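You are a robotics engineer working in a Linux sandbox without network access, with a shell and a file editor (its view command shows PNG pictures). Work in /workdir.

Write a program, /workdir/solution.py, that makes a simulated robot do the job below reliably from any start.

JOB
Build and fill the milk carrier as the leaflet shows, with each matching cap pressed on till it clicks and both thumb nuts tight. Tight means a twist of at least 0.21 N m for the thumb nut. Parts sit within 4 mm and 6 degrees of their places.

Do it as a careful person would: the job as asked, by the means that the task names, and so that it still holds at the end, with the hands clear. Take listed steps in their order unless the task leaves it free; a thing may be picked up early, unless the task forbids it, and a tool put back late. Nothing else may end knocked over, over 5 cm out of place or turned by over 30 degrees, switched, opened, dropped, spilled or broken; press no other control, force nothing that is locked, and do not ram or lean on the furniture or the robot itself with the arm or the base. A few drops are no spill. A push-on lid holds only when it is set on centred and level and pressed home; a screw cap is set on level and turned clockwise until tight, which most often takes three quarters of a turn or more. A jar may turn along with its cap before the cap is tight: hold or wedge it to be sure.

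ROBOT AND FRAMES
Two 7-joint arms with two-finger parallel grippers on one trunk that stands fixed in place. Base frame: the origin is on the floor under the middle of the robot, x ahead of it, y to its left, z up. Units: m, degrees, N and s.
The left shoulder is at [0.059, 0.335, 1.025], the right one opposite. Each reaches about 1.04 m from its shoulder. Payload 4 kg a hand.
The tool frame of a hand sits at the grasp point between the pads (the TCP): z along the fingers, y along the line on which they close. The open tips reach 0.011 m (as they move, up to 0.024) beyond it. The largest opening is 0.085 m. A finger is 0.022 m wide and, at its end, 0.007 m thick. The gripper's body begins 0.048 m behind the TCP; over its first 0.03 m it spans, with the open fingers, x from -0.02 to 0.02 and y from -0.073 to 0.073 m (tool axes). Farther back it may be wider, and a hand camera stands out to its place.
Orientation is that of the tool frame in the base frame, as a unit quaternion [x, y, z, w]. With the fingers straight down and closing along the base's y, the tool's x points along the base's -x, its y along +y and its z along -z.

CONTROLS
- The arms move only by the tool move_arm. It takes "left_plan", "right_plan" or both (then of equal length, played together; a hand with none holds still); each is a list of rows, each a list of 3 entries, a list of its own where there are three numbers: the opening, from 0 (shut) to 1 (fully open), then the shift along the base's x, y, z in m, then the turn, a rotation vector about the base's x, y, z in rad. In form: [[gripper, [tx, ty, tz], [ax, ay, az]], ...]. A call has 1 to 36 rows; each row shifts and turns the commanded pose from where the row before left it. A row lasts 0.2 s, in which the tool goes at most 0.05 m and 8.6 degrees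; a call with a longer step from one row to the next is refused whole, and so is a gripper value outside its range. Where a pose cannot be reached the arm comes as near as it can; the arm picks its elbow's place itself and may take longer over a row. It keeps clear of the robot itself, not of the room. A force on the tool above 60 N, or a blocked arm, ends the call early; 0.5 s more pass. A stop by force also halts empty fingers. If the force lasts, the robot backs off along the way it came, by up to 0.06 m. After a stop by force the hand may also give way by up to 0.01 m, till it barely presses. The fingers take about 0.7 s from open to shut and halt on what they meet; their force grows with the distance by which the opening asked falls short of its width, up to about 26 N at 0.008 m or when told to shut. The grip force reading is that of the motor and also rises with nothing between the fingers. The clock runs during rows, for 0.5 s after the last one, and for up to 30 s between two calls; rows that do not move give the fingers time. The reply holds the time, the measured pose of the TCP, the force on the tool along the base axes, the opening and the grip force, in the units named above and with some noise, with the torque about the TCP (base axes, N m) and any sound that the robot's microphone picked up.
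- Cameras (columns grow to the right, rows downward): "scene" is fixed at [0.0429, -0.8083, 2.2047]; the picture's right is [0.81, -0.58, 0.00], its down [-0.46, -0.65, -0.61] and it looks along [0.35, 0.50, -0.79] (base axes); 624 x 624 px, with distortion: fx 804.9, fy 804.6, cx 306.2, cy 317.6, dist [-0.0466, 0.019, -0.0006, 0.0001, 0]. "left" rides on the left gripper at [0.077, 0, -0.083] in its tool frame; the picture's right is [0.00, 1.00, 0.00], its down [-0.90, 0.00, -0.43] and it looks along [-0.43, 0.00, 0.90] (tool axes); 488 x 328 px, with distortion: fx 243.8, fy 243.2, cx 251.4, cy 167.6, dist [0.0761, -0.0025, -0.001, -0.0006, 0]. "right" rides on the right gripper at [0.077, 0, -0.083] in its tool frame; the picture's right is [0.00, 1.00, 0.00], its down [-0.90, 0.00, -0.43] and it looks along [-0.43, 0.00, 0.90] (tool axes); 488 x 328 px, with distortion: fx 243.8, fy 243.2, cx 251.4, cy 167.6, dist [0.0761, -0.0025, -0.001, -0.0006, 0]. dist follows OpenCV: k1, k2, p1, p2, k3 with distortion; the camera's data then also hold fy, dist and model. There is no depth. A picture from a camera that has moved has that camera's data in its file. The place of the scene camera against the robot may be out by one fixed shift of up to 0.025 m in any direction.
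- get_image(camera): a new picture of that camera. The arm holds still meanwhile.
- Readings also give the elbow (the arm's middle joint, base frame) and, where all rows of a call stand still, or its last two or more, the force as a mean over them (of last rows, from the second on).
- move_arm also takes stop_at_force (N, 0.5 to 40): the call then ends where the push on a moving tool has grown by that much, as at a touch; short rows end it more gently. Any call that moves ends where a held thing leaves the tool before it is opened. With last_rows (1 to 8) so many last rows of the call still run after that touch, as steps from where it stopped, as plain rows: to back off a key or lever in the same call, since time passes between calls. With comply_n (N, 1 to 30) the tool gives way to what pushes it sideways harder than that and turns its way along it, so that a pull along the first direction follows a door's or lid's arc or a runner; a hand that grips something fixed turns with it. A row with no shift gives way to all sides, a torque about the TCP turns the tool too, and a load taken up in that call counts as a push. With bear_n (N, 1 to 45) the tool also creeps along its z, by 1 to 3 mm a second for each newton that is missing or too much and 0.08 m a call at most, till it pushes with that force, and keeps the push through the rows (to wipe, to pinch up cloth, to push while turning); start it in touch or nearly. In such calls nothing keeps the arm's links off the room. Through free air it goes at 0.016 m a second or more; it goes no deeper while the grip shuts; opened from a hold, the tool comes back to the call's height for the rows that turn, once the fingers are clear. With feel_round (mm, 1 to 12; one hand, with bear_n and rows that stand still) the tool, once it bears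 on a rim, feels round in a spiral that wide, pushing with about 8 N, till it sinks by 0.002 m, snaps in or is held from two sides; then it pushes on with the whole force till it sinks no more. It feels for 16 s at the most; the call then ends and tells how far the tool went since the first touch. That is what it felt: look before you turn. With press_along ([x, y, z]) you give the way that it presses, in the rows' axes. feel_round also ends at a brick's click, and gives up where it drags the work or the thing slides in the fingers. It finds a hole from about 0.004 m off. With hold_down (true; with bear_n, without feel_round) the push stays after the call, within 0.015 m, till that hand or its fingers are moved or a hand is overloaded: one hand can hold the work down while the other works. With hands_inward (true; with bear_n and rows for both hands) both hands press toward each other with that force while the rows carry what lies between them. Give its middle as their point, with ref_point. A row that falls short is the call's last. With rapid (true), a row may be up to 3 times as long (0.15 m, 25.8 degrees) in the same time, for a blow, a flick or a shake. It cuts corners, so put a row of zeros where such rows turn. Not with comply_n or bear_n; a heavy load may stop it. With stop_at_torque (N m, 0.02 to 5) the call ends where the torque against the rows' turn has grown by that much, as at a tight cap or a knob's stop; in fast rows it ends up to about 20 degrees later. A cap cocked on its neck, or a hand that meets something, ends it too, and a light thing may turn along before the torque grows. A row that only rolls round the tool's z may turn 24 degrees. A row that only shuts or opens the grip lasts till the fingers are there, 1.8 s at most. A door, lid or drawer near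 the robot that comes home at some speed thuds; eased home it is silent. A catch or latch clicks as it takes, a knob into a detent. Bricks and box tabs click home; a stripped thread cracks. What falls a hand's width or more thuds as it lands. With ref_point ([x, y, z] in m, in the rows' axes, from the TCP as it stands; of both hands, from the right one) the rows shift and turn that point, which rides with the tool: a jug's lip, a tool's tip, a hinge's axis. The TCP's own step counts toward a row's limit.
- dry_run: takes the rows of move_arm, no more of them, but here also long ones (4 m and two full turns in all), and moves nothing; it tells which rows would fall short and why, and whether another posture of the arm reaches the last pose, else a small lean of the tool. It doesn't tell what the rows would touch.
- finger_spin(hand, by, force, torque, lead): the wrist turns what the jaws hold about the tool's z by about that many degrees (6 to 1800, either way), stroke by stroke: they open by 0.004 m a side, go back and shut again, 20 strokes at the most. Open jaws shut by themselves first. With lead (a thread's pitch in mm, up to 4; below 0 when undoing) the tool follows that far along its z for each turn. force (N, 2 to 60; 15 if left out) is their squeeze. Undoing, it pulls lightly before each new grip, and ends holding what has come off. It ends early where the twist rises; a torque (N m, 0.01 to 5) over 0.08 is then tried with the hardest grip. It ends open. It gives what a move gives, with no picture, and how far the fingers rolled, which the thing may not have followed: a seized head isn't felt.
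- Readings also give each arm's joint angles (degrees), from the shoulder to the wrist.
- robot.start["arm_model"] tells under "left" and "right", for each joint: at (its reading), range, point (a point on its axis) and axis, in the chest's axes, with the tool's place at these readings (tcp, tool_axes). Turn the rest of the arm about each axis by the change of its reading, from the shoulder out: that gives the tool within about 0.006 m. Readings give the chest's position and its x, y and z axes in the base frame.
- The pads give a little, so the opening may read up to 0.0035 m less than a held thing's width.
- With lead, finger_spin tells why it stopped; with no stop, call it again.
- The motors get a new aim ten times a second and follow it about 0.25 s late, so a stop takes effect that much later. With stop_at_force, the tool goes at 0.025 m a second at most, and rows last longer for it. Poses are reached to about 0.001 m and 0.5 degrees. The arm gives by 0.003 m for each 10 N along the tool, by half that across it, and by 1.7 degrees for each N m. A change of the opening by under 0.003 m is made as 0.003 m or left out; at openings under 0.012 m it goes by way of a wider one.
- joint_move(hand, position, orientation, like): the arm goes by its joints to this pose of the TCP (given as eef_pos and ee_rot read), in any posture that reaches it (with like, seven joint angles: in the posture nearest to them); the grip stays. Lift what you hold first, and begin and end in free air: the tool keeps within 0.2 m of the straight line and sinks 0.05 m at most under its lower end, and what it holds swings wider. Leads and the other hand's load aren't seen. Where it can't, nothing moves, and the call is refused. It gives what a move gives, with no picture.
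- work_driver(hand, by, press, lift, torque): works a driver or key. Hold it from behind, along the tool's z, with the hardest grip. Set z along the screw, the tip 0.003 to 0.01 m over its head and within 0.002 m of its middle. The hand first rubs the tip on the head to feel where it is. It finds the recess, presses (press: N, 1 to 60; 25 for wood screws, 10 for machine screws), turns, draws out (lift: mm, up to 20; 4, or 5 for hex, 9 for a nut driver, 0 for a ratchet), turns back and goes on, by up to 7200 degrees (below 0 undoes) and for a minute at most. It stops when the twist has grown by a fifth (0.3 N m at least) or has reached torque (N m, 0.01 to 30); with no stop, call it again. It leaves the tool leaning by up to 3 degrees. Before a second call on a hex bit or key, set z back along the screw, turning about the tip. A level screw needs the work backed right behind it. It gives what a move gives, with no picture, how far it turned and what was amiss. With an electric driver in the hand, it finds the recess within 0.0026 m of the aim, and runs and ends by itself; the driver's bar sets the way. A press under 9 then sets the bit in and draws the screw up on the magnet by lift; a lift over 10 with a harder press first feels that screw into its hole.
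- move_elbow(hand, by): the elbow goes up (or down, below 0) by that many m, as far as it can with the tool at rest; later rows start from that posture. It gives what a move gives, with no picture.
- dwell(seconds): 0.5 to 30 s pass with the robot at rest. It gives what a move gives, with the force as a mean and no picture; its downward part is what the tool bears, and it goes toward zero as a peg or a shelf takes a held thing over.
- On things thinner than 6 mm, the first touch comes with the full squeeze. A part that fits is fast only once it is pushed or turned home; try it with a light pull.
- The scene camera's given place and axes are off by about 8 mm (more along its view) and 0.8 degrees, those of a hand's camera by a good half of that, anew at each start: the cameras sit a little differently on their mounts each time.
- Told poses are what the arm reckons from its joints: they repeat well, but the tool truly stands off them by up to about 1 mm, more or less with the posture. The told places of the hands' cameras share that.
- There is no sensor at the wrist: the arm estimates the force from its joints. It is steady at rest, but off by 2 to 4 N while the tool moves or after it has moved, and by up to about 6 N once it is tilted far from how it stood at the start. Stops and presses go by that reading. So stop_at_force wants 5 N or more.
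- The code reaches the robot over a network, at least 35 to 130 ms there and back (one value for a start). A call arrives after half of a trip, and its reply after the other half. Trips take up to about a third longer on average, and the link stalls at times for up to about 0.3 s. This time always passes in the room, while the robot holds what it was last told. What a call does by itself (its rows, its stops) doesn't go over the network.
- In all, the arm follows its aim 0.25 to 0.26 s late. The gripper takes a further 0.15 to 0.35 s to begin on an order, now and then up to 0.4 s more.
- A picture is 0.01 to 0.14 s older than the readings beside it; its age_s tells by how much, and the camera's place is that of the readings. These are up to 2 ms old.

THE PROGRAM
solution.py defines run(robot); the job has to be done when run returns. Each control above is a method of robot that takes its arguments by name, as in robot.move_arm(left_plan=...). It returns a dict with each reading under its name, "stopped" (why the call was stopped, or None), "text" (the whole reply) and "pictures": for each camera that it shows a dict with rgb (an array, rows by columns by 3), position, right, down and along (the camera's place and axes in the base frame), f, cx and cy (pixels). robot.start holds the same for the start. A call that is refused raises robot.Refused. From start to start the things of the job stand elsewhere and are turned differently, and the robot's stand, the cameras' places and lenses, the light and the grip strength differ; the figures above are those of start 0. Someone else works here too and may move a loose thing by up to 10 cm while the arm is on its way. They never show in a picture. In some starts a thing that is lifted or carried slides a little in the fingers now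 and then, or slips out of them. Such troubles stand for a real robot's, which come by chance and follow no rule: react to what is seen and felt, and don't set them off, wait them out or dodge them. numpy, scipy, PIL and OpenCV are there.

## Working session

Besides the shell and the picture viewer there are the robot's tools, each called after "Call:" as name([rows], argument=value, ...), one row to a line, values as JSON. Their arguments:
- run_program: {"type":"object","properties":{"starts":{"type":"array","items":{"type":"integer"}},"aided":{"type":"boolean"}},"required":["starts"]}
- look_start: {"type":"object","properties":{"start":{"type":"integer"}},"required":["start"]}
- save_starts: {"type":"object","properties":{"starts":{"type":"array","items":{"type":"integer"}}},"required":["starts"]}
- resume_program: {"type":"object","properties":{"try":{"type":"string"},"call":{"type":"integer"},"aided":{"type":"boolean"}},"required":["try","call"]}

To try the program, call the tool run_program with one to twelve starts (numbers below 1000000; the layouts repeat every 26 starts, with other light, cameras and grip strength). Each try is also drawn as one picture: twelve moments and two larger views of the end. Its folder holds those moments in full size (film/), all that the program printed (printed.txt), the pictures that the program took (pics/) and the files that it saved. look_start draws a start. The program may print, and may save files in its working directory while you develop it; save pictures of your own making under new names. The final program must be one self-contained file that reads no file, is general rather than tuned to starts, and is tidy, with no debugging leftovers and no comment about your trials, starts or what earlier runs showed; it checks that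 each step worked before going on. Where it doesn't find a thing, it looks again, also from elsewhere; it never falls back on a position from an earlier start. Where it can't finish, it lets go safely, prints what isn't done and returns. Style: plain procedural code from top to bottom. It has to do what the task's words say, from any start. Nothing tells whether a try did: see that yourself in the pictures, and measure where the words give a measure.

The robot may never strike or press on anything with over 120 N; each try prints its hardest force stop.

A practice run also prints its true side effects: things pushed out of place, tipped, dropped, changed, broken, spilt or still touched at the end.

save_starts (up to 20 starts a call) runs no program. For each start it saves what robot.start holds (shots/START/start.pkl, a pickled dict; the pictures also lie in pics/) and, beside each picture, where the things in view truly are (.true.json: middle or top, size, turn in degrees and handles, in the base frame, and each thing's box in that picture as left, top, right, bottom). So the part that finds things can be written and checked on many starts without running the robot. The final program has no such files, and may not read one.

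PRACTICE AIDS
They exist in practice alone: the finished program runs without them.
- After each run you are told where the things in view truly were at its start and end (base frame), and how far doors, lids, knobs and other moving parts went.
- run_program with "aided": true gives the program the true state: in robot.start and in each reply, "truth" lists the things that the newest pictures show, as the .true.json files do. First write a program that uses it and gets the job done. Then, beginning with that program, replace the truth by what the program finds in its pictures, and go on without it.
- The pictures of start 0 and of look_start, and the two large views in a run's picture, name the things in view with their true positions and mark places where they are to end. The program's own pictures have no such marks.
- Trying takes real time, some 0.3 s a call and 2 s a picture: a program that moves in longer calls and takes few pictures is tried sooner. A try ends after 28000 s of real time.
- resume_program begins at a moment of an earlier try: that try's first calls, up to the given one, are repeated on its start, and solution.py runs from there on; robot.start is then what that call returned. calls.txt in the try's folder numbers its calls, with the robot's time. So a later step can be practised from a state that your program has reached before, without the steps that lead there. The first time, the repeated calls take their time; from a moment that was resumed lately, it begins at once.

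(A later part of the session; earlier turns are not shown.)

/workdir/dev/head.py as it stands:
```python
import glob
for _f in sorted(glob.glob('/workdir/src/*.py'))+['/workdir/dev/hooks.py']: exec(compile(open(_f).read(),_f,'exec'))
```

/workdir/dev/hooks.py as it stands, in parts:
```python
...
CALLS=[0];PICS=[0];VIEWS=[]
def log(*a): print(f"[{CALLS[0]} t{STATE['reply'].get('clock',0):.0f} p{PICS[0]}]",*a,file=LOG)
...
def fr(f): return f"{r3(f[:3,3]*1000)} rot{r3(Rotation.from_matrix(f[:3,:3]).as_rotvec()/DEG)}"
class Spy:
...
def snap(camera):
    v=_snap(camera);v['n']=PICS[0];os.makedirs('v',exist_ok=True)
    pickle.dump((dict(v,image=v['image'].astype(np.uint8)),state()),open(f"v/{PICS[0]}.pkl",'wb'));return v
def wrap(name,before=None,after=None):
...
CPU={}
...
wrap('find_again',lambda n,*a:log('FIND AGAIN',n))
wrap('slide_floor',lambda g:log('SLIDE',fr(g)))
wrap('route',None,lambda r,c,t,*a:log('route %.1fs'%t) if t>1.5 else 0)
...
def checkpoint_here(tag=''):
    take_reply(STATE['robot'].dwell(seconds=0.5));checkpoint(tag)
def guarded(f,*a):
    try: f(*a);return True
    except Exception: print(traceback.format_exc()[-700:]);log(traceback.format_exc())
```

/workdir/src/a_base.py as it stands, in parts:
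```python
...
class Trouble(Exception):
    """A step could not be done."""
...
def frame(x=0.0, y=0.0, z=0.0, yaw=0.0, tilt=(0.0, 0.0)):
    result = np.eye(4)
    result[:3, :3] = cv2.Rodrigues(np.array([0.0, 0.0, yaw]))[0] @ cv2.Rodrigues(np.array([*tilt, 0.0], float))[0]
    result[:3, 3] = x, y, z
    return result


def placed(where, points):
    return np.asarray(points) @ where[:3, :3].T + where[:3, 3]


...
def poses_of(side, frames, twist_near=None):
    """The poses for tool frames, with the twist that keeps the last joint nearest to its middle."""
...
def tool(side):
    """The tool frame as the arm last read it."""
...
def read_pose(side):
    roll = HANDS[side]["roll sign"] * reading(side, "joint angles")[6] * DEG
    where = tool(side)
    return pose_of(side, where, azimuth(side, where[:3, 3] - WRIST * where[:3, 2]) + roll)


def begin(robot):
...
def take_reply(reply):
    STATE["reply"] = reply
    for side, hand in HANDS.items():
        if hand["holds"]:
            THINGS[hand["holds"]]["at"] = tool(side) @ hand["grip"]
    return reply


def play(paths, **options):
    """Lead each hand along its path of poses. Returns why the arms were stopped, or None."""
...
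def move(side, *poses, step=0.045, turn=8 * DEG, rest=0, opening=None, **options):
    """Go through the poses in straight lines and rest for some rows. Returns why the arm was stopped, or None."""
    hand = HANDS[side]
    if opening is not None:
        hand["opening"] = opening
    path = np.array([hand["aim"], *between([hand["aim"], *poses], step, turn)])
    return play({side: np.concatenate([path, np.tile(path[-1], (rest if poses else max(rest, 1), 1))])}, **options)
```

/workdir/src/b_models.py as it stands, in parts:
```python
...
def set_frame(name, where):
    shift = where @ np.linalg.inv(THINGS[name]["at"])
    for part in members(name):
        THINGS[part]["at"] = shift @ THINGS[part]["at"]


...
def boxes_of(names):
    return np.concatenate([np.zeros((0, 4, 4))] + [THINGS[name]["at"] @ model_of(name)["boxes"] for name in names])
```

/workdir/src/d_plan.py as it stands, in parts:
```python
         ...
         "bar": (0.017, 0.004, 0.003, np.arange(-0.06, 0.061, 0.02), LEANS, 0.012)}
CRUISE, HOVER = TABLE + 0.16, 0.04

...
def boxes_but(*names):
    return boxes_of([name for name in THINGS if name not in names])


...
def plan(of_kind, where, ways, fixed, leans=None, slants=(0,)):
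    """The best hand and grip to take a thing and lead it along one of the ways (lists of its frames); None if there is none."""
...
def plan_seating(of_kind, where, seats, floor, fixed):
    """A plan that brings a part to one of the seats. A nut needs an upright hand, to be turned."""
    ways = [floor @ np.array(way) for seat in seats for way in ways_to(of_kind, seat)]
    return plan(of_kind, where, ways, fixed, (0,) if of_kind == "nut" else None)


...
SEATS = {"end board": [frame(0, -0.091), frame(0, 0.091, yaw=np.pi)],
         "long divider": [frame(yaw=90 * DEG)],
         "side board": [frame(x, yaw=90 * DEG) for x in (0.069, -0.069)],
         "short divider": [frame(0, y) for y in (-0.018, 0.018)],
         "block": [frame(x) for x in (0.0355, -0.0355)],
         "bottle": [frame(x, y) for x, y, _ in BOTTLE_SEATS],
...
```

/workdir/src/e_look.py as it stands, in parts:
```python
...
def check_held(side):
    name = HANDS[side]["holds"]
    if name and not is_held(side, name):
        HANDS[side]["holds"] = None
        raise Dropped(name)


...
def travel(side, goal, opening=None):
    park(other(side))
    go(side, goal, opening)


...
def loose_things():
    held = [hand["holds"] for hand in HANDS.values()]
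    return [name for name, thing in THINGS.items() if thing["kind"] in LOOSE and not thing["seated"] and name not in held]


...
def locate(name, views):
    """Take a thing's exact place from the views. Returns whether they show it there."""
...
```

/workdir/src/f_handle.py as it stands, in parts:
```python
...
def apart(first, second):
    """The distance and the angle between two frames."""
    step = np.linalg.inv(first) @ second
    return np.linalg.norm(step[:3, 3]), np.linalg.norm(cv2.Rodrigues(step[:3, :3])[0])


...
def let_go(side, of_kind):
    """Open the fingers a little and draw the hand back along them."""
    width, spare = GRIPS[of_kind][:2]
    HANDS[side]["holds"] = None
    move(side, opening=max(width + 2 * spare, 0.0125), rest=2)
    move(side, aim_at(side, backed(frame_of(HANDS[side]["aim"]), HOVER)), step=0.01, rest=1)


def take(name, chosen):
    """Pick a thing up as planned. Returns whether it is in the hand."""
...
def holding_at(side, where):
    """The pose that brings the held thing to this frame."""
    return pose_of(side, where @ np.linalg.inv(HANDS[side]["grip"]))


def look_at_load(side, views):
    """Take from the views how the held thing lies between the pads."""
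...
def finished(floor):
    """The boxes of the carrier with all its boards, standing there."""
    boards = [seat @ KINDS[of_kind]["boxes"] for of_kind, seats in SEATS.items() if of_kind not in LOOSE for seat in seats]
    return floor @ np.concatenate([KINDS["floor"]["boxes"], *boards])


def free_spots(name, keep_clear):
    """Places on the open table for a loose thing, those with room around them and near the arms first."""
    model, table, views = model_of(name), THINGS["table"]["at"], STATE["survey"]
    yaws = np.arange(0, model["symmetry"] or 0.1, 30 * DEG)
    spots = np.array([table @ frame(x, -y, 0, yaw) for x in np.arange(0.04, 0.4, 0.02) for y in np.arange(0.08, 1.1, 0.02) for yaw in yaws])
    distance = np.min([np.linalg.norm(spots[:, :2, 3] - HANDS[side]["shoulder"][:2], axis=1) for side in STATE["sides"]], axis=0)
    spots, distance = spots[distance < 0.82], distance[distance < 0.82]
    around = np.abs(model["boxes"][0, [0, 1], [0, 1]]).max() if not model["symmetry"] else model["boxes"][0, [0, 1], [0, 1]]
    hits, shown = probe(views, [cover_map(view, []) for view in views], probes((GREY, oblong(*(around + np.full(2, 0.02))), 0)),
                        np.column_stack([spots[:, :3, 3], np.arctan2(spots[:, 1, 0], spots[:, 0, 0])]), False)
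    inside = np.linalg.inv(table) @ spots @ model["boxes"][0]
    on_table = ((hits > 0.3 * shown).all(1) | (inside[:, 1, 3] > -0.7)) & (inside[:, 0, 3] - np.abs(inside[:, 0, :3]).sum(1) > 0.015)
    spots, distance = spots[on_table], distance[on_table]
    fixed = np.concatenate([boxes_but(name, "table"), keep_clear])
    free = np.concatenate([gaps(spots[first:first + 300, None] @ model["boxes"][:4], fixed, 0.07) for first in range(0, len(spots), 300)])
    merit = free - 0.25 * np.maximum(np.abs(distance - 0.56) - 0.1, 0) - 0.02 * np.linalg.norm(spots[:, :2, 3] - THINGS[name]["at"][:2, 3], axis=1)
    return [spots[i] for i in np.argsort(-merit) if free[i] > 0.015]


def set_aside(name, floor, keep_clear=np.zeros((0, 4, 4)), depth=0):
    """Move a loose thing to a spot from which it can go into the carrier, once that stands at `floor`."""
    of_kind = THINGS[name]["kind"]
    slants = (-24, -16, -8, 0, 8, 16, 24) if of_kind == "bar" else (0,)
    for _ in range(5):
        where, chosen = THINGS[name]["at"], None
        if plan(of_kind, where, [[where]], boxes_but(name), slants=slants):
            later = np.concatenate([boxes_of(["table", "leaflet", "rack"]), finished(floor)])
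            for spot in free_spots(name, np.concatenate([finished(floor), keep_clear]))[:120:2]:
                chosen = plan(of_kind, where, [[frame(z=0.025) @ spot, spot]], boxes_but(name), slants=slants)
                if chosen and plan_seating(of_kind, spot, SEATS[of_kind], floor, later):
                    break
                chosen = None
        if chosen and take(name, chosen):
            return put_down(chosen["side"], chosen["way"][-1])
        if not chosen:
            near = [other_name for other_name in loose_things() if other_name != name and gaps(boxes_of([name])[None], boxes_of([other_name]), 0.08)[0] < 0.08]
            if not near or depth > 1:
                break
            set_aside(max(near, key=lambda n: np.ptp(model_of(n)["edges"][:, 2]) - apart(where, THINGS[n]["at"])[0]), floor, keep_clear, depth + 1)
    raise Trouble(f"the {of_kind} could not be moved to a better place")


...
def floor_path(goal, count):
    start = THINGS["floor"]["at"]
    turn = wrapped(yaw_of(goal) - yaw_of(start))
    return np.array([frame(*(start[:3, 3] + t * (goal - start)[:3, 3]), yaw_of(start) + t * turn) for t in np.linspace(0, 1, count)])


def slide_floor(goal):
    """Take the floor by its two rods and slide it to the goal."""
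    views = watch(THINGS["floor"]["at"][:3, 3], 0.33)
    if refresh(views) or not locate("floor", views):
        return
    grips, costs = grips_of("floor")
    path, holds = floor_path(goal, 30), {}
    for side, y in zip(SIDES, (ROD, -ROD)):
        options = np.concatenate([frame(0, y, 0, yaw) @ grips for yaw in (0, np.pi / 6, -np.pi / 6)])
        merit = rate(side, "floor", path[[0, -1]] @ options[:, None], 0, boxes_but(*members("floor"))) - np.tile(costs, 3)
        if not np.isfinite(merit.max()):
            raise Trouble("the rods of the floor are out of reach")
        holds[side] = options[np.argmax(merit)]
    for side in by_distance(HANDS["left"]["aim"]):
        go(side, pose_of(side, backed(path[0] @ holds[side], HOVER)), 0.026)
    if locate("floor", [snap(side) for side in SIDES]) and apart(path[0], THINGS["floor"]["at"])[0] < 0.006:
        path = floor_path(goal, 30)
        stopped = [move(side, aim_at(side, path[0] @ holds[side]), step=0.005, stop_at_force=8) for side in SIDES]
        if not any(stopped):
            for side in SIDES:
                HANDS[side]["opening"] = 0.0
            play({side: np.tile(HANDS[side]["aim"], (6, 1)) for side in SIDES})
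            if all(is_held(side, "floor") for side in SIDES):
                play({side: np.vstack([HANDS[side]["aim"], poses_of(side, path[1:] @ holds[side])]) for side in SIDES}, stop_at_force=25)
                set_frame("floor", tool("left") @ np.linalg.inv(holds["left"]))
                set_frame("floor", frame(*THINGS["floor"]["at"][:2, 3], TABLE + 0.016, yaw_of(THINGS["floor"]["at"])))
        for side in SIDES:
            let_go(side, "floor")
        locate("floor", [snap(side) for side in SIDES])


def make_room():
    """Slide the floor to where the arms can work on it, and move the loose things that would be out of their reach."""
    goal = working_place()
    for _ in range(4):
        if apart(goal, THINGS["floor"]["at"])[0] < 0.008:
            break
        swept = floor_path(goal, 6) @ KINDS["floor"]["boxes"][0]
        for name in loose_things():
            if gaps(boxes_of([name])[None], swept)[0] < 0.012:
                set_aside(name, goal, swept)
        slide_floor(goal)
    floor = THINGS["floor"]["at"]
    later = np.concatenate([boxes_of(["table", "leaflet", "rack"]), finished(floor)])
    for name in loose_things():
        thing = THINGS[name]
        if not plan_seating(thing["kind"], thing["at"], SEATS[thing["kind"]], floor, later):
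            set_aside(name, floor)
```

```bash
cd /workdir; python - <<'E'
s=open('src/f_handle.py').read()
s=s.replace('''fixed = np.concatenate([boxes_but(name, "table"), keep_clear])''','''fixed = np.concatenate([boxes_but(name, "table"), boxes_of(["table"])[:1], keep_clear])''')
s=s.replace('''    boards = [seat @ KINDS[of_kind]["boxes"] for of_kind, seats in SEATS.items() if of_kind not in LOOSE for seat in seats]
    return floor @ np.concatenate([KINDS["floor"]["boxes"], *boards])''','''    boards = [seat @ KINDS[of_kind]["boxes"] for of_kind, seats in SEATS.items() if of_kind not in LOOSE for seat in seats]
    return floor @ np.concatenate([KINDS["floor"]["boxes"], *boards])


def surroundings(floor):
    """The boxes of the fixed things and of the carrier, once it is built there."""
    return np.concatenate([boxes_of(["table", "leaflet", "rack"]), finished(floor)])''')
s=s.replace('''    slants = (-24, -16, -8, 0, 8, 16, 24) if of_kind == "bar" else (0,)
''','''    slants = SLANTS.get(of_kind, (0,))
''').replace('''            later = np.concatenate([boxes_of(["table", "leaflet", "rack"]), finished(floor)])
''','').replace("plan_seating(of_kind, spot, SEATS[of_kind], floor, later)","plan_seating(of_kind, spot, SEATS[of_kind], floor, surroundings(floor))")
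a=s.index('''                play({side: np.vstack([HANDS[side]["aim"], poses_of''');b=s.index('''        for side in SIDES:
            let_go(side, "floor")''')
s=s[:a]+'''                lifted = np.array([frame(z=0.003) @ path[0], *(frame(z=0.006) @ path), frame(z=0.003) @ path[-1], path[-1], path[-1]])
                play({side: np.vstack([HANDS[side]["aim"], poses_of(side, lifted @ holds[side])]) for side in SIDES}, stop_at_force=25)
                left, right = (placed(tool(side) @ np.linalg.inv(holds[side]), [0, y, 0]) for side, y in zip(SIDES, (ROD, -ROD)))
                set_frame("floor", frame(*(left + right)[:2] / 2, TABLE + 0.016, np.arctan2((right - left)[0], (left - right)[1])))
'''+s[b:]
s=s.replace("def slide_floor","def shift_floor").replace("slide_floor(goal)","shift_floor(goal)").replace("by its two rods and slide it to the goal","by its two rods and carry it to the goal, just above the table").replace('"""Slide the floor to','"""Move the floor to').replace("floor_path(goal, 30)","floor_path(goal, 28)")
a=s.index('''    floor = THINGS["floor"]["at"]
    later =''')
s=s[:a]+'''    floor = THINGS["floor"]["at"]
    later = np.concatenate([surroundings(floor), [floor @ box(-0.055, 0.055, -0.07, 0.07, 0, 0.145)]])
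    for name in loose_things():
        of_kind, where = THINGS[name]["kind"], THINGS[name]["at"]
        if not plan(of_kind, where, [[where]], later, np.arange(-30, 31, 5), SLANTS.get(of_kind, (0,))):
            set_aside(name, floor)
'''
open('src/f_handle.py','w').write(s)
s=open('src/d_plan.py').read()
s=s.replace("CRUISE, HOVER =",'SLANTS = {"bar": (-24, -18, -12, 0, 12, 18, 24)}\nCRUISE, HOVER =')
open('src/d_plan.py','w').write(s)
E
sed -i "s/wrap('slide_floor'/wrap('shift_floor'/" dev/hooks.py
cat > src/g_build.py <<'E'


# ---------------------------------------------------------------- building

def on_floor(name):
    """A thing's frame in the frame of the carrier's floor."""
    return np.linalg.inv(THINGS["floor"]["at"]) @ THINGS[name]["at"]


def line_up(side, where):
    """Hold the part at this frame on the carrier, going by what the camera sees of both."""
    for _ in range(3):
        views = [snap(side)]
        look_at_load(side, views)
        if not locate("floor", views):
            raise Trouble("the carrier is not where it was")
        goal = holding_at(side, THINGS["floor"]["at"] @ where)
        shift, turn = apart(on_floor(HANDS[side]["holds"]), where)
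        if shift < 0.0004 and turn < 0.4 * DEG:
            return
        move(side, goal, step=0.003, turn=2 * DEG, rest=2, stop_at_force=8)
        if shift < 0.002:
            return


def height_over(side, seat):
    return on_floor(HANDS[side]["holds"])[2, 3] - seat[2, 3]


def insert(side, way):
    """Lead the held part along its way and push it home. Returns whether it got there."""
    floor, seat = THINGS["floor"]["at"], way[-1]
    travel(side, holding_at(side, floor @ way[0]))
    line_up(side, way[0])
    for where in way[1:-1]:
        move(side, holding_at(side, THINGS["floor"]["at"] @ where), step=0.004, turn=2 * DEG, rest=2, stop_at_force=8)
        line_up(side, where)
    for _ in range(4):
        goal = HANDS[side]["aim"] - UP * (height_over(side, seat) + 0.002)
        move(side, goal, step=0.002, rest=2, stop_at_force=8)
        check_held(side)
        if height_over(side, seat) < 0.0015:
            return True
        take_reply(STATE["robot"].move_arm(**{side + "_plan": [[0.0, [0, 0, 0], [0, 0, 0]]] * 2}, bear_n=10, feel_round=3, press_along=[0, 0, -1]))
        HANDS[side]["aim"] = read_pose(side)
    return False


def seat_part(of_kind, seat, paint=None):
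    """Bring a part of this kind, and of this colour, to its seat on the carrier."""
    for _ in range(8):
        names = [name for name, thing in THINGS.items() if thing["kind"] == of_kind and not thing["seated"] and thing.get("paint") == paint]
        floor = THINGS["floor"]["at"]
        options = [(plan_seating(of_kind, THINGS[name]["at"], [seat], floor, boxes_but(name)), name) for name in names]
        chosen, name = max(options, key=lambda option: option[0]["merit"] if option[0] else -np.inf)
        if not chosen:
            if of_kind not in LOOSE:
                break
            set_aside(name, floor)
        elif take(name, chosen):
            side = chosen["side"]
            if not insert(side, np.linalg.inv(floor) @ chosen["way"]):
                break
            let_go(side, of_kind)
            THINGS[name].update(seated=True, at=THINGS["floor"]["at"] @ np.linalg.inv(floor) @ chosen["way"][-1])
            locate("floor", [snap(side)])
            return
    raise Trouble(f"the {of_kind} could not be seated")


def build_boards():
    for of_kind in ("end board", "long divider", "side board", "short divider"):
        for seat in SEATS[of_kind]:
            seat_part(of_kind, seat)
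E
cat >> dev/hooks.py <<'E'
wrap('seat_part',lambda k,s,*a:log('SEAT',k,fr(s)),lambda r,c,t,k,*a:checkpoint_here('seated '+k))
wrap('height_over',None,lambda r,c,t,side,seat:log('part',fr(np.linalg.inv(seat)@on_floor(HANDS[side]['holds']))))
E
cat > solution.py <<'E'
exec(open('/workdir/dev/head.py').read())
def run(robot):
    robot=Spy(robot);begin(robot)
    guarded(survey) and (checkpoint_here('survey') or guarded(make_room)) and (checkpoint_here('room') or guarded(build_boards))
    print(CALLS,PICS,round(time.process_time()),CPU)
E
```

```text
(no output)
```

Call:
run_program(starts=[0,8], aided=true)

```text
start 0: the program ran to its end; ended at 321 s after 112 calls; force stops 0; side effects: carry end1 is still touched; picture: runs/016_start0/film.png
truly, at the start (base frame, m): carrier floor middle [0.697, 0.019, 0.844], turned -92.0 degrees; end board middle [0.756, 0.425, 0.835], turned -91.0 degrees; side board middle [0.753, 0.334, 0.78], turned -1.0 degrees; short divider middle [0.751, 0.228, 0.775], turned -91.0 degrees; freezer block middle [0.607, -0.35, 0.792], turned 117.0 degrees; end board middle [0.754, 0.377, 0.835], turned -91.0 degrees; side board middle [0.752, 0.3, 0.78], turned -1.0 degrees; short divider middle [0.75, 0.196, 0.775], turned -91.0 degrees; freezer block middle [0.765, -0.275, 0.792], turned -89.0 degrees; long divider middle [0.751, 0.264, 0.775], turned -1.0 degrees; handle bar middle [0.826, 0.037, 0.748], turned -89.0 degrees; plain milk bottle middle [0.693, -0.352, 0.81], turned 51.0 degrees; cacao milk bottle middle [0.706, -0.207, 0.81], turned 111.0 degrees; cacao milk bottle middle [0.617, -0.241, 0.81], turned 54.0 degrees; plain milk bottle middle [0.804, -0.158, 0.81], turned -90.0 degrees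; thumb nut middle [0.549, -0.106, 0.748], turned -88.0 degrees
truly, at the end (base frame, m): carrier floor middle [0.604, 0.023, 0.844], turned -85.0 degrees; end board middle [0.756, 0.425, 0.835], turned -91.0 degrees; side board middle [0.753, 0.334, 0.78], turned -1.0 degrees; short divider middle [0.751, 0.228, 0.775], turned -91.0 degrees; freezer block middle [0.607, -0.35, 0.792], turned 117.0 degrees; end board middle [0.6, -0.064, 0.847], turned -84.0 degrees; side board middle [0.752, 0.3, 0.78], turned -1.0 degrees; short divider middle [0.75, 0.196, 0.775], turned -91.0 degrees; freezer block middle [0.765, -0.275, 0.792], turned -89.0 degrees; long divider middle [0.751, 0.264, 0.775], turned -1.0 degrees; handle bar middle [0.826, 0.037, 0.748], turned -89.0 degrees; plain milk bottle middle [0.693, -0.352, 0.81], turned 51.0 degrees; cacao milk bottle middle [0.706, -0.207, 0.81], turned 111.0 degrees; cacao milk bottle middle [0.617, -0.241, 0.81], turned 54.0 degrees; plain milk bottle middle [0.804, -0.158, 0.81], turned -90.0 degrees; thumb nut middle [0.525, 0.402, 0.748], turned -29.0 degrees
Traceback (most recent call last):
  File "/workdir/dev/hooks.py", line 79, in guarded
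    try: f(*a);return True
         ~^^^^
  File "/workdir/src/g_build.py", line 74, in build_boards
    seat_part(of_kind, seat)
    ~~~~~~~~~^^^^^^^^^^^^^^^
  File "/workdir/dev/hooks.py", line 51, in g
    r=f(*a,**k)
  File "/workdir/src/g_build.py", line 68, in seat_part
    raise Trouble(f"the {of_kind} could not be seated")
<run_path>.Trouble: the end board could not be seated

[112] [35] 78 {'plan': 18.46316507999996}

start 8: the program ran to its end; ended at 175 s after 55 calls; force stops 0; side effects: carry end1 is still touched; picture: runs/016_start8/film.png
truly, at the start (base frame, m): carrier floor middle [0.405, -0.589, 0.844], turned -135.0 degrees; end board middle [0.706, -0.318, 0.835], turned -137.0 degrees; side board middle [0.639, -0.38, 0.78], turned -47.0 degrees; short divider middle [0.561, -0.451, 0.775], turned -137.0 degrees; freezer block middle [0.111, -0.663, 0.792], turned -4.0 degrees; end board middle [0.671, -0.351, 0.835], turned -137.0 degrees; side board middle [0.614, -0.403, 0.78], turned -47.0 degrees; short divider middle [0.537, -0.473, 0.775], turned -137.0 degrees; freezer block middle [0.193, -0.558, 0.792], turned 149.0 degrees; long divider middle [0.587, -0.427, 0.775], turned -47.0 degrees; handle bar middle [0.426, -0.784, 0.748], turned 44.0 degrees; plain milk bottle middle [0.072, -0.873, 0.81], turned -10.0 degrees; cacao milk bottle middle [0.038, -0.745, 0.81], turned -135.0 degrees; cacao milk bottle middle [0.27, -0.758, 0.81], turned -137.0 degrees; plain milk bottle middle [0.272, -0.932, 0.81], turned 118.0 degrees; thumb nut middle [0.358, -0.413, 0.748], turned -123.0 degrees
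truly, at the end (base frame, m): carrier floor middle [0.405, -0.589, 0.844], turned -135.0 degrees; end board middle [0.706, -0.318, 0.835], turned -137.0 degrees; side board middle [0.639, -0.38, 0.78], turned -47.0 degrees; short divider middle [0.561, -0.451, 0.775], turned -137.0 degrees; freezer block middle [0.111, -0.663, 0.792], turned -4.0 degrees; end board middle [0.343, -0.65, 0.834], turned -135.0 degrees; side board middle [0.614, -0.403, 0.78], turned -47.0 degrees; short divider middle [0.537, -0.473, 0.775], turned -137.0 degrees; freezer block middle [0.193, -0.558, 0.792], turned 149.0 degrees; long divider middle [0.587, -0.427, 0.775], turned -47.0 degrees; handle bar middle [0.426, -0.784, 0.748], turned 44.0 degrees; plain milk bottle middle [0.072, -0.873, 0.81], turned -10.0 degrees; cacao milk bottle middle [0.038, -0.745, 0.81], turned -135.0 degrees; cacao milk bottle middle [0.27, -0.758, 0.81], turned -137.0 degrees; plain milk bottle middle [0.272, -0.932, 0.81], turned 118.0 degrees; thumb nut middle [0.358, -0.413, 0.748], turned -123.0 degrees
Traceback (most recent call last):
  File "/workdir/dev/hooks.py", line 79, in guarded
    try: f(*a);return True
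         ~^^^^
  File "/workdir/src/g_build.py", line 74, in build_boards
    seat_part(of_kind, seat)
    ~~~~~~~~~^^^^^^^^^^^^^^^
  File "/workdir/dev/hooks.py", line 51, in g
    r=f(*a,**k)
  File "/workdir/src/g_build.py", line 68, in seat_part
    raise Trouble(f"the {of_kind} could not be seated")
<run_path>.Trouble: the end board could not be seated

[55] [19] 42 {'plan': 6.3122082030000115}
```

```bash
cd /workdir; wc -l src/*.py dev/*.py; cat src/a_base.py
```

```text
   275 src/a_base.py
   178 src/b_models.py
   284 src/c_vision.py
   190 src/d_plan.py
   207 src/e_look.py
   229 src/f_handle.py
    74 src/g_build.py
    11 dev/b1.py
    16 dev/b2.py
    36 dev/b3.py
     5 dev/b4.py
    13 dev/c1.py
    29 dev/c2.py
     5 dev/data.py
    10 dev/f2.py
    11 dev/f3.py
    35 dev/feas.py
    42 dev/fit.py
     2 dev/head.py
    82 dev/hooks.py
    75 dev/lib.py
    18 dev/mont.py
    16 dev/off.py
    25 dev/p1.py
    33 dev/p2.py
     9 dev/show.py
    46 dev/survey_data.py
    32 dev/t1.py
    34 dev/t2.py
    21 dev/t3.py
    30 dev/vis.py
  2073 total
"""Build the milk carrier, fill it, cap the bottles and screw the handle on.

Things are modelled as boxes and edges. Colours find them, their edges give their exact
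places, and every move is checked against the boxes before it is made.
Lengths are in metres and angles in radians. A "frame" is a 4 x 4 pose. A "pose" of a hand is
(x, y, z, twist, lean about x, lean about y), where twist is the heading of its camera side.
"""
import itertools

import cv2
import numpy as np
from scipy.optimize import least_squares
from scipy.spatial.transform import Rotation

DEG = np.pi / 180
TABLE = 0.74
SIDES = ("left", "right")
DOWN = np.diag([1.0, -1.0, -1.0])
UP = np.array([0, 0, 1.0, 0, 0, 0])
WIDEST = 0.085
WRIST, UPPER_ARM, FOREARM = 0.3097, 0.4208, 0.3143
CAMERA_AT = np.array([0.077, 0.0, -0.083])
CAMERA_AXES = np.array([[0, 1, 0], [-0.9027, 0, -0.4303], [-0.4303, 0, 0.9027]]).T

STATE = {}   # the robot and its last reply
HANDS = {}   # for each hand: shoulder, aim, opening, camera mount and what it holds
THINGS = {}  # for each thing found: its kind and its frame


class Trouble(Exception):
    """A step could not be done."""


class Dropped(Trouble):
    """The named thing has left the fingers."""


# ---------------------------------------------------------------- geometry

def frame(x=0.0, y=0.0, z=0.0, yaw=0.0, tilt=(0.0, 0.0)):
    result = np.eye(4)
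    result[:3, :3] = cv2.Rodrigues(np.array([0.0, 0.0, yaw]))[0] @ cv2.Rodrigues(np.array([*tilt, 0.0], float))[0]
    result[:3, 3] = x, y, z
    return result


def placed(where, points):
    return np.asarray(points) @ where[:3, :3].T + where[:3, 3]


def yaw_of(where):
    return np.arctan2(where[1, 0], where[0, 0])


def wrapped(angle, period=2 * np.pi):
    return (angle + period / 2) % period - period / 2


def unit(vectors):
    return vectors / (np.linalg.norm(vectors, axis=-1, keepdims=True) + 1e-12)


def box(x0, x1, y0, y1, z0, z1):
    """A box as a matrix whose columns are its three half axes and its middle."""
    result = np.diag([abs(x1 - x0) / 2, abs(y1 - y0) / 2, abs(z1 - z0) / 2, 1.0])
    result[:3, 3] = (x0 + x1) / 2, (y0 + y1) / 2, (z0 + z1) / 2
    return result


def beam(start, end, across):
    """A box from start to end with the half axis `across` and a third one of across[3]."""
    result = np.eye(4)
    along = (np.array(end) - start) / 2
    result[:3] = np.column_stack([along, across[:3], unit(np.cross(along, across[:3])) * across[3], along + start])
    return result


def cylinder(radius, z0, z1):
    return [frame(yaw=k * 45 * DEG) @ box(-0.96 * radius, 0.96 * radius, -0.4 * radius, 0.4 * radius, z0, z1)
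            for k in range(4)]


def gaps(moving, fixed, far=0.03):
    """For each set of boxes in `moving`, its least distance from the `fixed` boxes, up to `far`."""
    result = np.full(len(moving), far)
    if not len(fixed):
        return result
    apart = np.abs(moving[:, :, None, :3, 3] - fixed[:, :3, 3])
    apart -= np.abs(moving[:, :, None, :3, :3]).sum(-1) + np.abs(fixed[:, :3, :3]).sum(-1)
    k, i, j = np.nonzero(apart.max(-1) < far)
    a, b = moving[k, i, :3], fixed[j, :3]
    rows_a, rows_b = a[:, :, :3].transpose(0, 2, 1), b[:, :, :3].transpose(0, 2, 1)
    crossed = np.cross(unit(rows_a)[:, :, None], unit(rows_b)[:, None]).reshape(-1, 9, 3)
    axes = unit(np.concatenate([rows_a, rows_b, crossed + 1e-9], 1))
    gap = np.abs(axes @ (a - b)[:, :, 3:])[..., 0] - np.abs(axes @ a[:, :, :3]).sum(2) - np.abs(axes @ b[:, :, :3]).sum(2)
    np.minimum.at(result, k, gap.max(1))
    return result


def hidden(eye, points, boxes, slack=0.0015):
    """Which points a box hides from the eye."""
    if not len(boxes):
        return np.zeros(len(points), bool)
    inverse = np.linalg.inv(boxes)
    start = inverse[:, :3, :3] @ eye + inverse[:, :3, 3]
    step = np.einsum("bij,pj->pbi", inverse[:, :3, :3], points - eye) + 1e-12
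    near, far = (-np.sign(step) - start) / step, (np.sign(step) - start) / step
    through = np.minimum(far.min(2), 1) - np.maximum(near.max(2), 0)
    return through.max(1) * np.linalg.norm(points - eye, axis=1) > slack


# ---------------------------------------------------------------- the hands

def tip_of(opening):
    """How far the finger tips reach beyond the TCP."""
    return np.sqrt(0.0571 ** 2 - (opening / 2 - 0.0047) ** 2) - 0.0329


def hand_boxes(opening):
    tip, half, swing = tip_of(opening), opening / 2, 0.8 * (1 - opening / WIDEST) - 0.119
    boxes = [box(-0.02, 0.02, -0.045, 0.045, -0.08, -0.048), box(-0.0375, 0.0375, -0.044, 0.044, -0.14, -0.075),
             box(-0.056, -0.03, -0.025, 0.025, -0.118, -0.08), box(0.03, 0.1, -0.016, 0.016, -0.118, -0.08),
             box(-0.047, 0.083, -0.047, 0.047, -0.175, -0.133), box(-0.046, 0.046, -0.046, 0.046, -0.36, -0.175)]
    for s in (-1, 1):
        knuckle = np.array([0, s * (0.0306 + 0.0317 * np.cos(swing)), -0.083 + 0.0317 * np.sin(swing)])
        boxes += [box(-0.011, 0.011, s * half, s * (half + 0.008), tip - 0.038, tip),
                  box(-0.009, 0.009, s * half, s * (half + 0.0145), tip - 0.038, tip - 0.008),
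                  box(-0.0195, 0.0195, s * (half + 0.001), s * (half + 0.031), tip - 0.06, tip - 0.038),
                  beam([0, s * (half + 0.025), tip - 0.048], knuckle, [0.0195, 0, 0, 0.0075]),
                  box(-0.0195, 0.0195, s * 0.03, knuckle[1] + s * 0.0075, -0.095, knuckle[2] + 0.007)]
    return np.array(boxes)


def frames_of(poses):
    poses = np.atleast_2d(poses)
    result = np.tile(np.eye(4), (len(poses), 1, 1))
    turn = Rotation.from_rotvec(poses[:, 3:4] * [0, 0, 1]) * Rotation.from_rotvec(poses[:, [4, 5, 5]] * [1, 1, 0])
    result[:, :3, :3] = turn.as_matrix() @ DOWN
    result[:, :3, 3] = poses[:, :3]
    return result


def frame_of(pose):
    return frames_of(pose)[0]


def azimuth(side, point):
    away = np.asarray(point)[..., :2] - HANDS[side]["shoulder"][:2]
    return np.arctan2(away[..., 1], away[..., 0])


def poses_of(side, frames, twist_near=None):
    """The poses for tool frames, with the twist that keeps the last joint nearest to its middle."""
    frames = np.reshape(frames, (-1, 4, 4))
    turn = Rotation.from_matrix(frames[:, :3, :3] @ DOWN)
    near = azimuth(side, frames[:, :3, 3] - WRIST * frames[:, :3, 2]) if twist_near is None else twist_near
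    twist = near + wrapped(2 * np.arctan2(*turn.as_quat().T[2:]) - near)
    lean = (Rotation.from_rotvec(-twist[:, None] * [0, 0, 1]) * turn).as_rotvec()
    return np.column_stack([frames[:, :3, 3], twist, lean[:, :2]])


def pose_of(side, where, twist_near=None):
    return poses_of(side, where, twist_near)[0]


def limits(side, poses):
    """With the elbow on top, the margins of the wrist's distance from the shoulder, of its bend and of its roll."""
    poses = np.atleast_2d(poses)
    frames = frames_of(poses)
    across, along = frames[:, :3, 0], frames[:, :3, 2]
    wrist = frames[:, :3, 3] - WRIST * along
    line = wrist - HANDS[side]["shoulder"]
    distance = np.linalg.norm(line, axis=1)
    line = unit(line)
    cosine = np.clip((distance ** 2 + FOREARM ** 2 - UPPER_ARM ** 2) / (2 * distance * FOREARM), -1, 1)[:, None]
    forearm = cosine * line - np.sqrt(1 - cosine ** 2) * unit([0, 0, 1] - line * line[:, 2:])
    bend = np.arccos(np.clip((forearm * along).sum(1), -1, 1))
    rough = poses[:, 3] - azimuth(side, wrist)
    roll = rough + wrapped(np.arctan2((np.cross(across, forearm) * along).sum(1), (across * forearm).sum(1)) - rough)
    return np.array([0.727 - distance, distance - 0.35, 0.2 * (113 * DEG - bend), 0.2 * (bend - 18 * DEG), 0.2 * (167 * DEG - np.abs(roll))])


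def reach(side, poses):
    """How far inside the arm's easy reach the poses lie; below zero they lie outside it."""
    return limits(side, poses).min(0)


def between(poses, step=0.045, turn=8 * DEG):
    """The poses after the first one, with as many put between them as the steps need."""
    result = []
    for a, b in zip(poses[:-1], poses[1:]):
        count = int(max(1, np.ceil(np.linalg.norm((b - a)[:3]) / step - 1e-6), np.ceil(np.linalg.norm((b - a)[3:]) / turn - 1e-6)))
        while count > 1 and turned(np.linspace(a, b, count + 1)).max() > turn:
            count += 1
        result.extend(np.linspace(a, b, count + 1)[1:])
    return np.array(result)


def turns(poses):
    axes = frames_of(poses)[:, :3, :3]
    return Rotation.from_matrix(axes[1:] @ axes[:-1].transpose(0, 2, 1)).as_rotvec()


def turned(poses):
    return np.linalg.norm(turns(poses), axis=1)


def tool(side):
    """The tool frame as the arm last read it."""
    reply = STATE["reply"]
    result = np.eye(4)
    result[:3, :3] = Rotation.from_quat(reply[side + "_ee_rot"]).as_matrix()
    result[:3, 3] = reply[side + "_eef_pos"]
    return result


def reading(side, name):
    return np.array(STATE["reply"][side + "_" + name], float)


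def read_pose(side):
    roll = HANDS[side]["roll sign"] * reading(side, "joint angles")[6] * DEG
    where = tool(side)
    return pose_of(side, where, azimuth(side, where[:3, 3] - WRIST * where[:3, 2]) + roll)


def begin(robot):
    STATE.clear()
    THINGS.clear()
    STATE.update(robot=robot, reply=robot.start)
    chest = np.array(robot.start["chest axes"], float)
    for side in SIDES:
        model = robot.start["arm_model"][side]
        HANDS[side] = {"shoulder": robot.start["chest position"] + np.array(model["point"][1]) @ chest,
                       "roll sign": -np.sign(np.dot(model["axis"][6], model["tool_axes"][2])),
                       "opening": WIDEST, "mount": np.zeros(6), "holds": None, "grip": np.eye(4)}
        HANDS[side]["aim"] = read_pose(side)
        HANDS[side]["home"] = HANDS[side]["aim"].copy()


def rows_for(side, path):
    grip = float(np.clip(HANDS[side]["opening"] / WIDEST, 0, 1))
    return [[grip, shift.tolist(), spin.tolist()] for shift, spin in zip(np.diff(path[:, :3], axis=0), turns(path))]


def take_reply(reply):
    STATE["reply"] = reply
    for side, hand in HANDS.items():
        if hand["holds"]:
            THINGS[hand["holds"]]["at"] = tool(side) @ hand["grip"]
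    return reply


def play(paths, **options):
    """Lead each hand along its path of poses. Returns why the arms were stopped, or None."""
    plans = {side: rows_for(side, path) for side, path in paths.items()}
    for first in range(0, max(map(len, plans.values())), 36):
        stopped = take_reply(STATE["robot"].move_arm(**{side + "_plan": rows[first:first + 36] for side, rows in plans.items()}, **options))["stopped"]
        if stopped:
            break
    for side, path in paths.items():
        error = pose_of(side, tool(side), path[-1, 3]) - path[-1]
        if not stopped and "bear_n" not in options and (np.abs(error).max() > 0.04 or np.linalg.norm(error[:3]) > 0.007):
            stopped = "fell short"
        HANDS[side]["aim"] = read_pose(side) if stopped or "bear_n" in options else path[-1]
    return stopped


def move(side, *poses, step=0.045, turn=8 * DEG, rest=0, opening=None, **options):
    """Go through the poses in straight lines and rest for some rows. Returns why the arm was stopped, or None."""
    hand = HANDS[side]
    if opening is not None:
        hand["opening"] = opening
    path = np.array([hand["aim"], *between([hand["aim"], *poses], step, turn)])
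    return play({side: np.concatenate([path, np.tile(path[-1], (rest if poses else max(rest, 1), 1))])}, **options)
```

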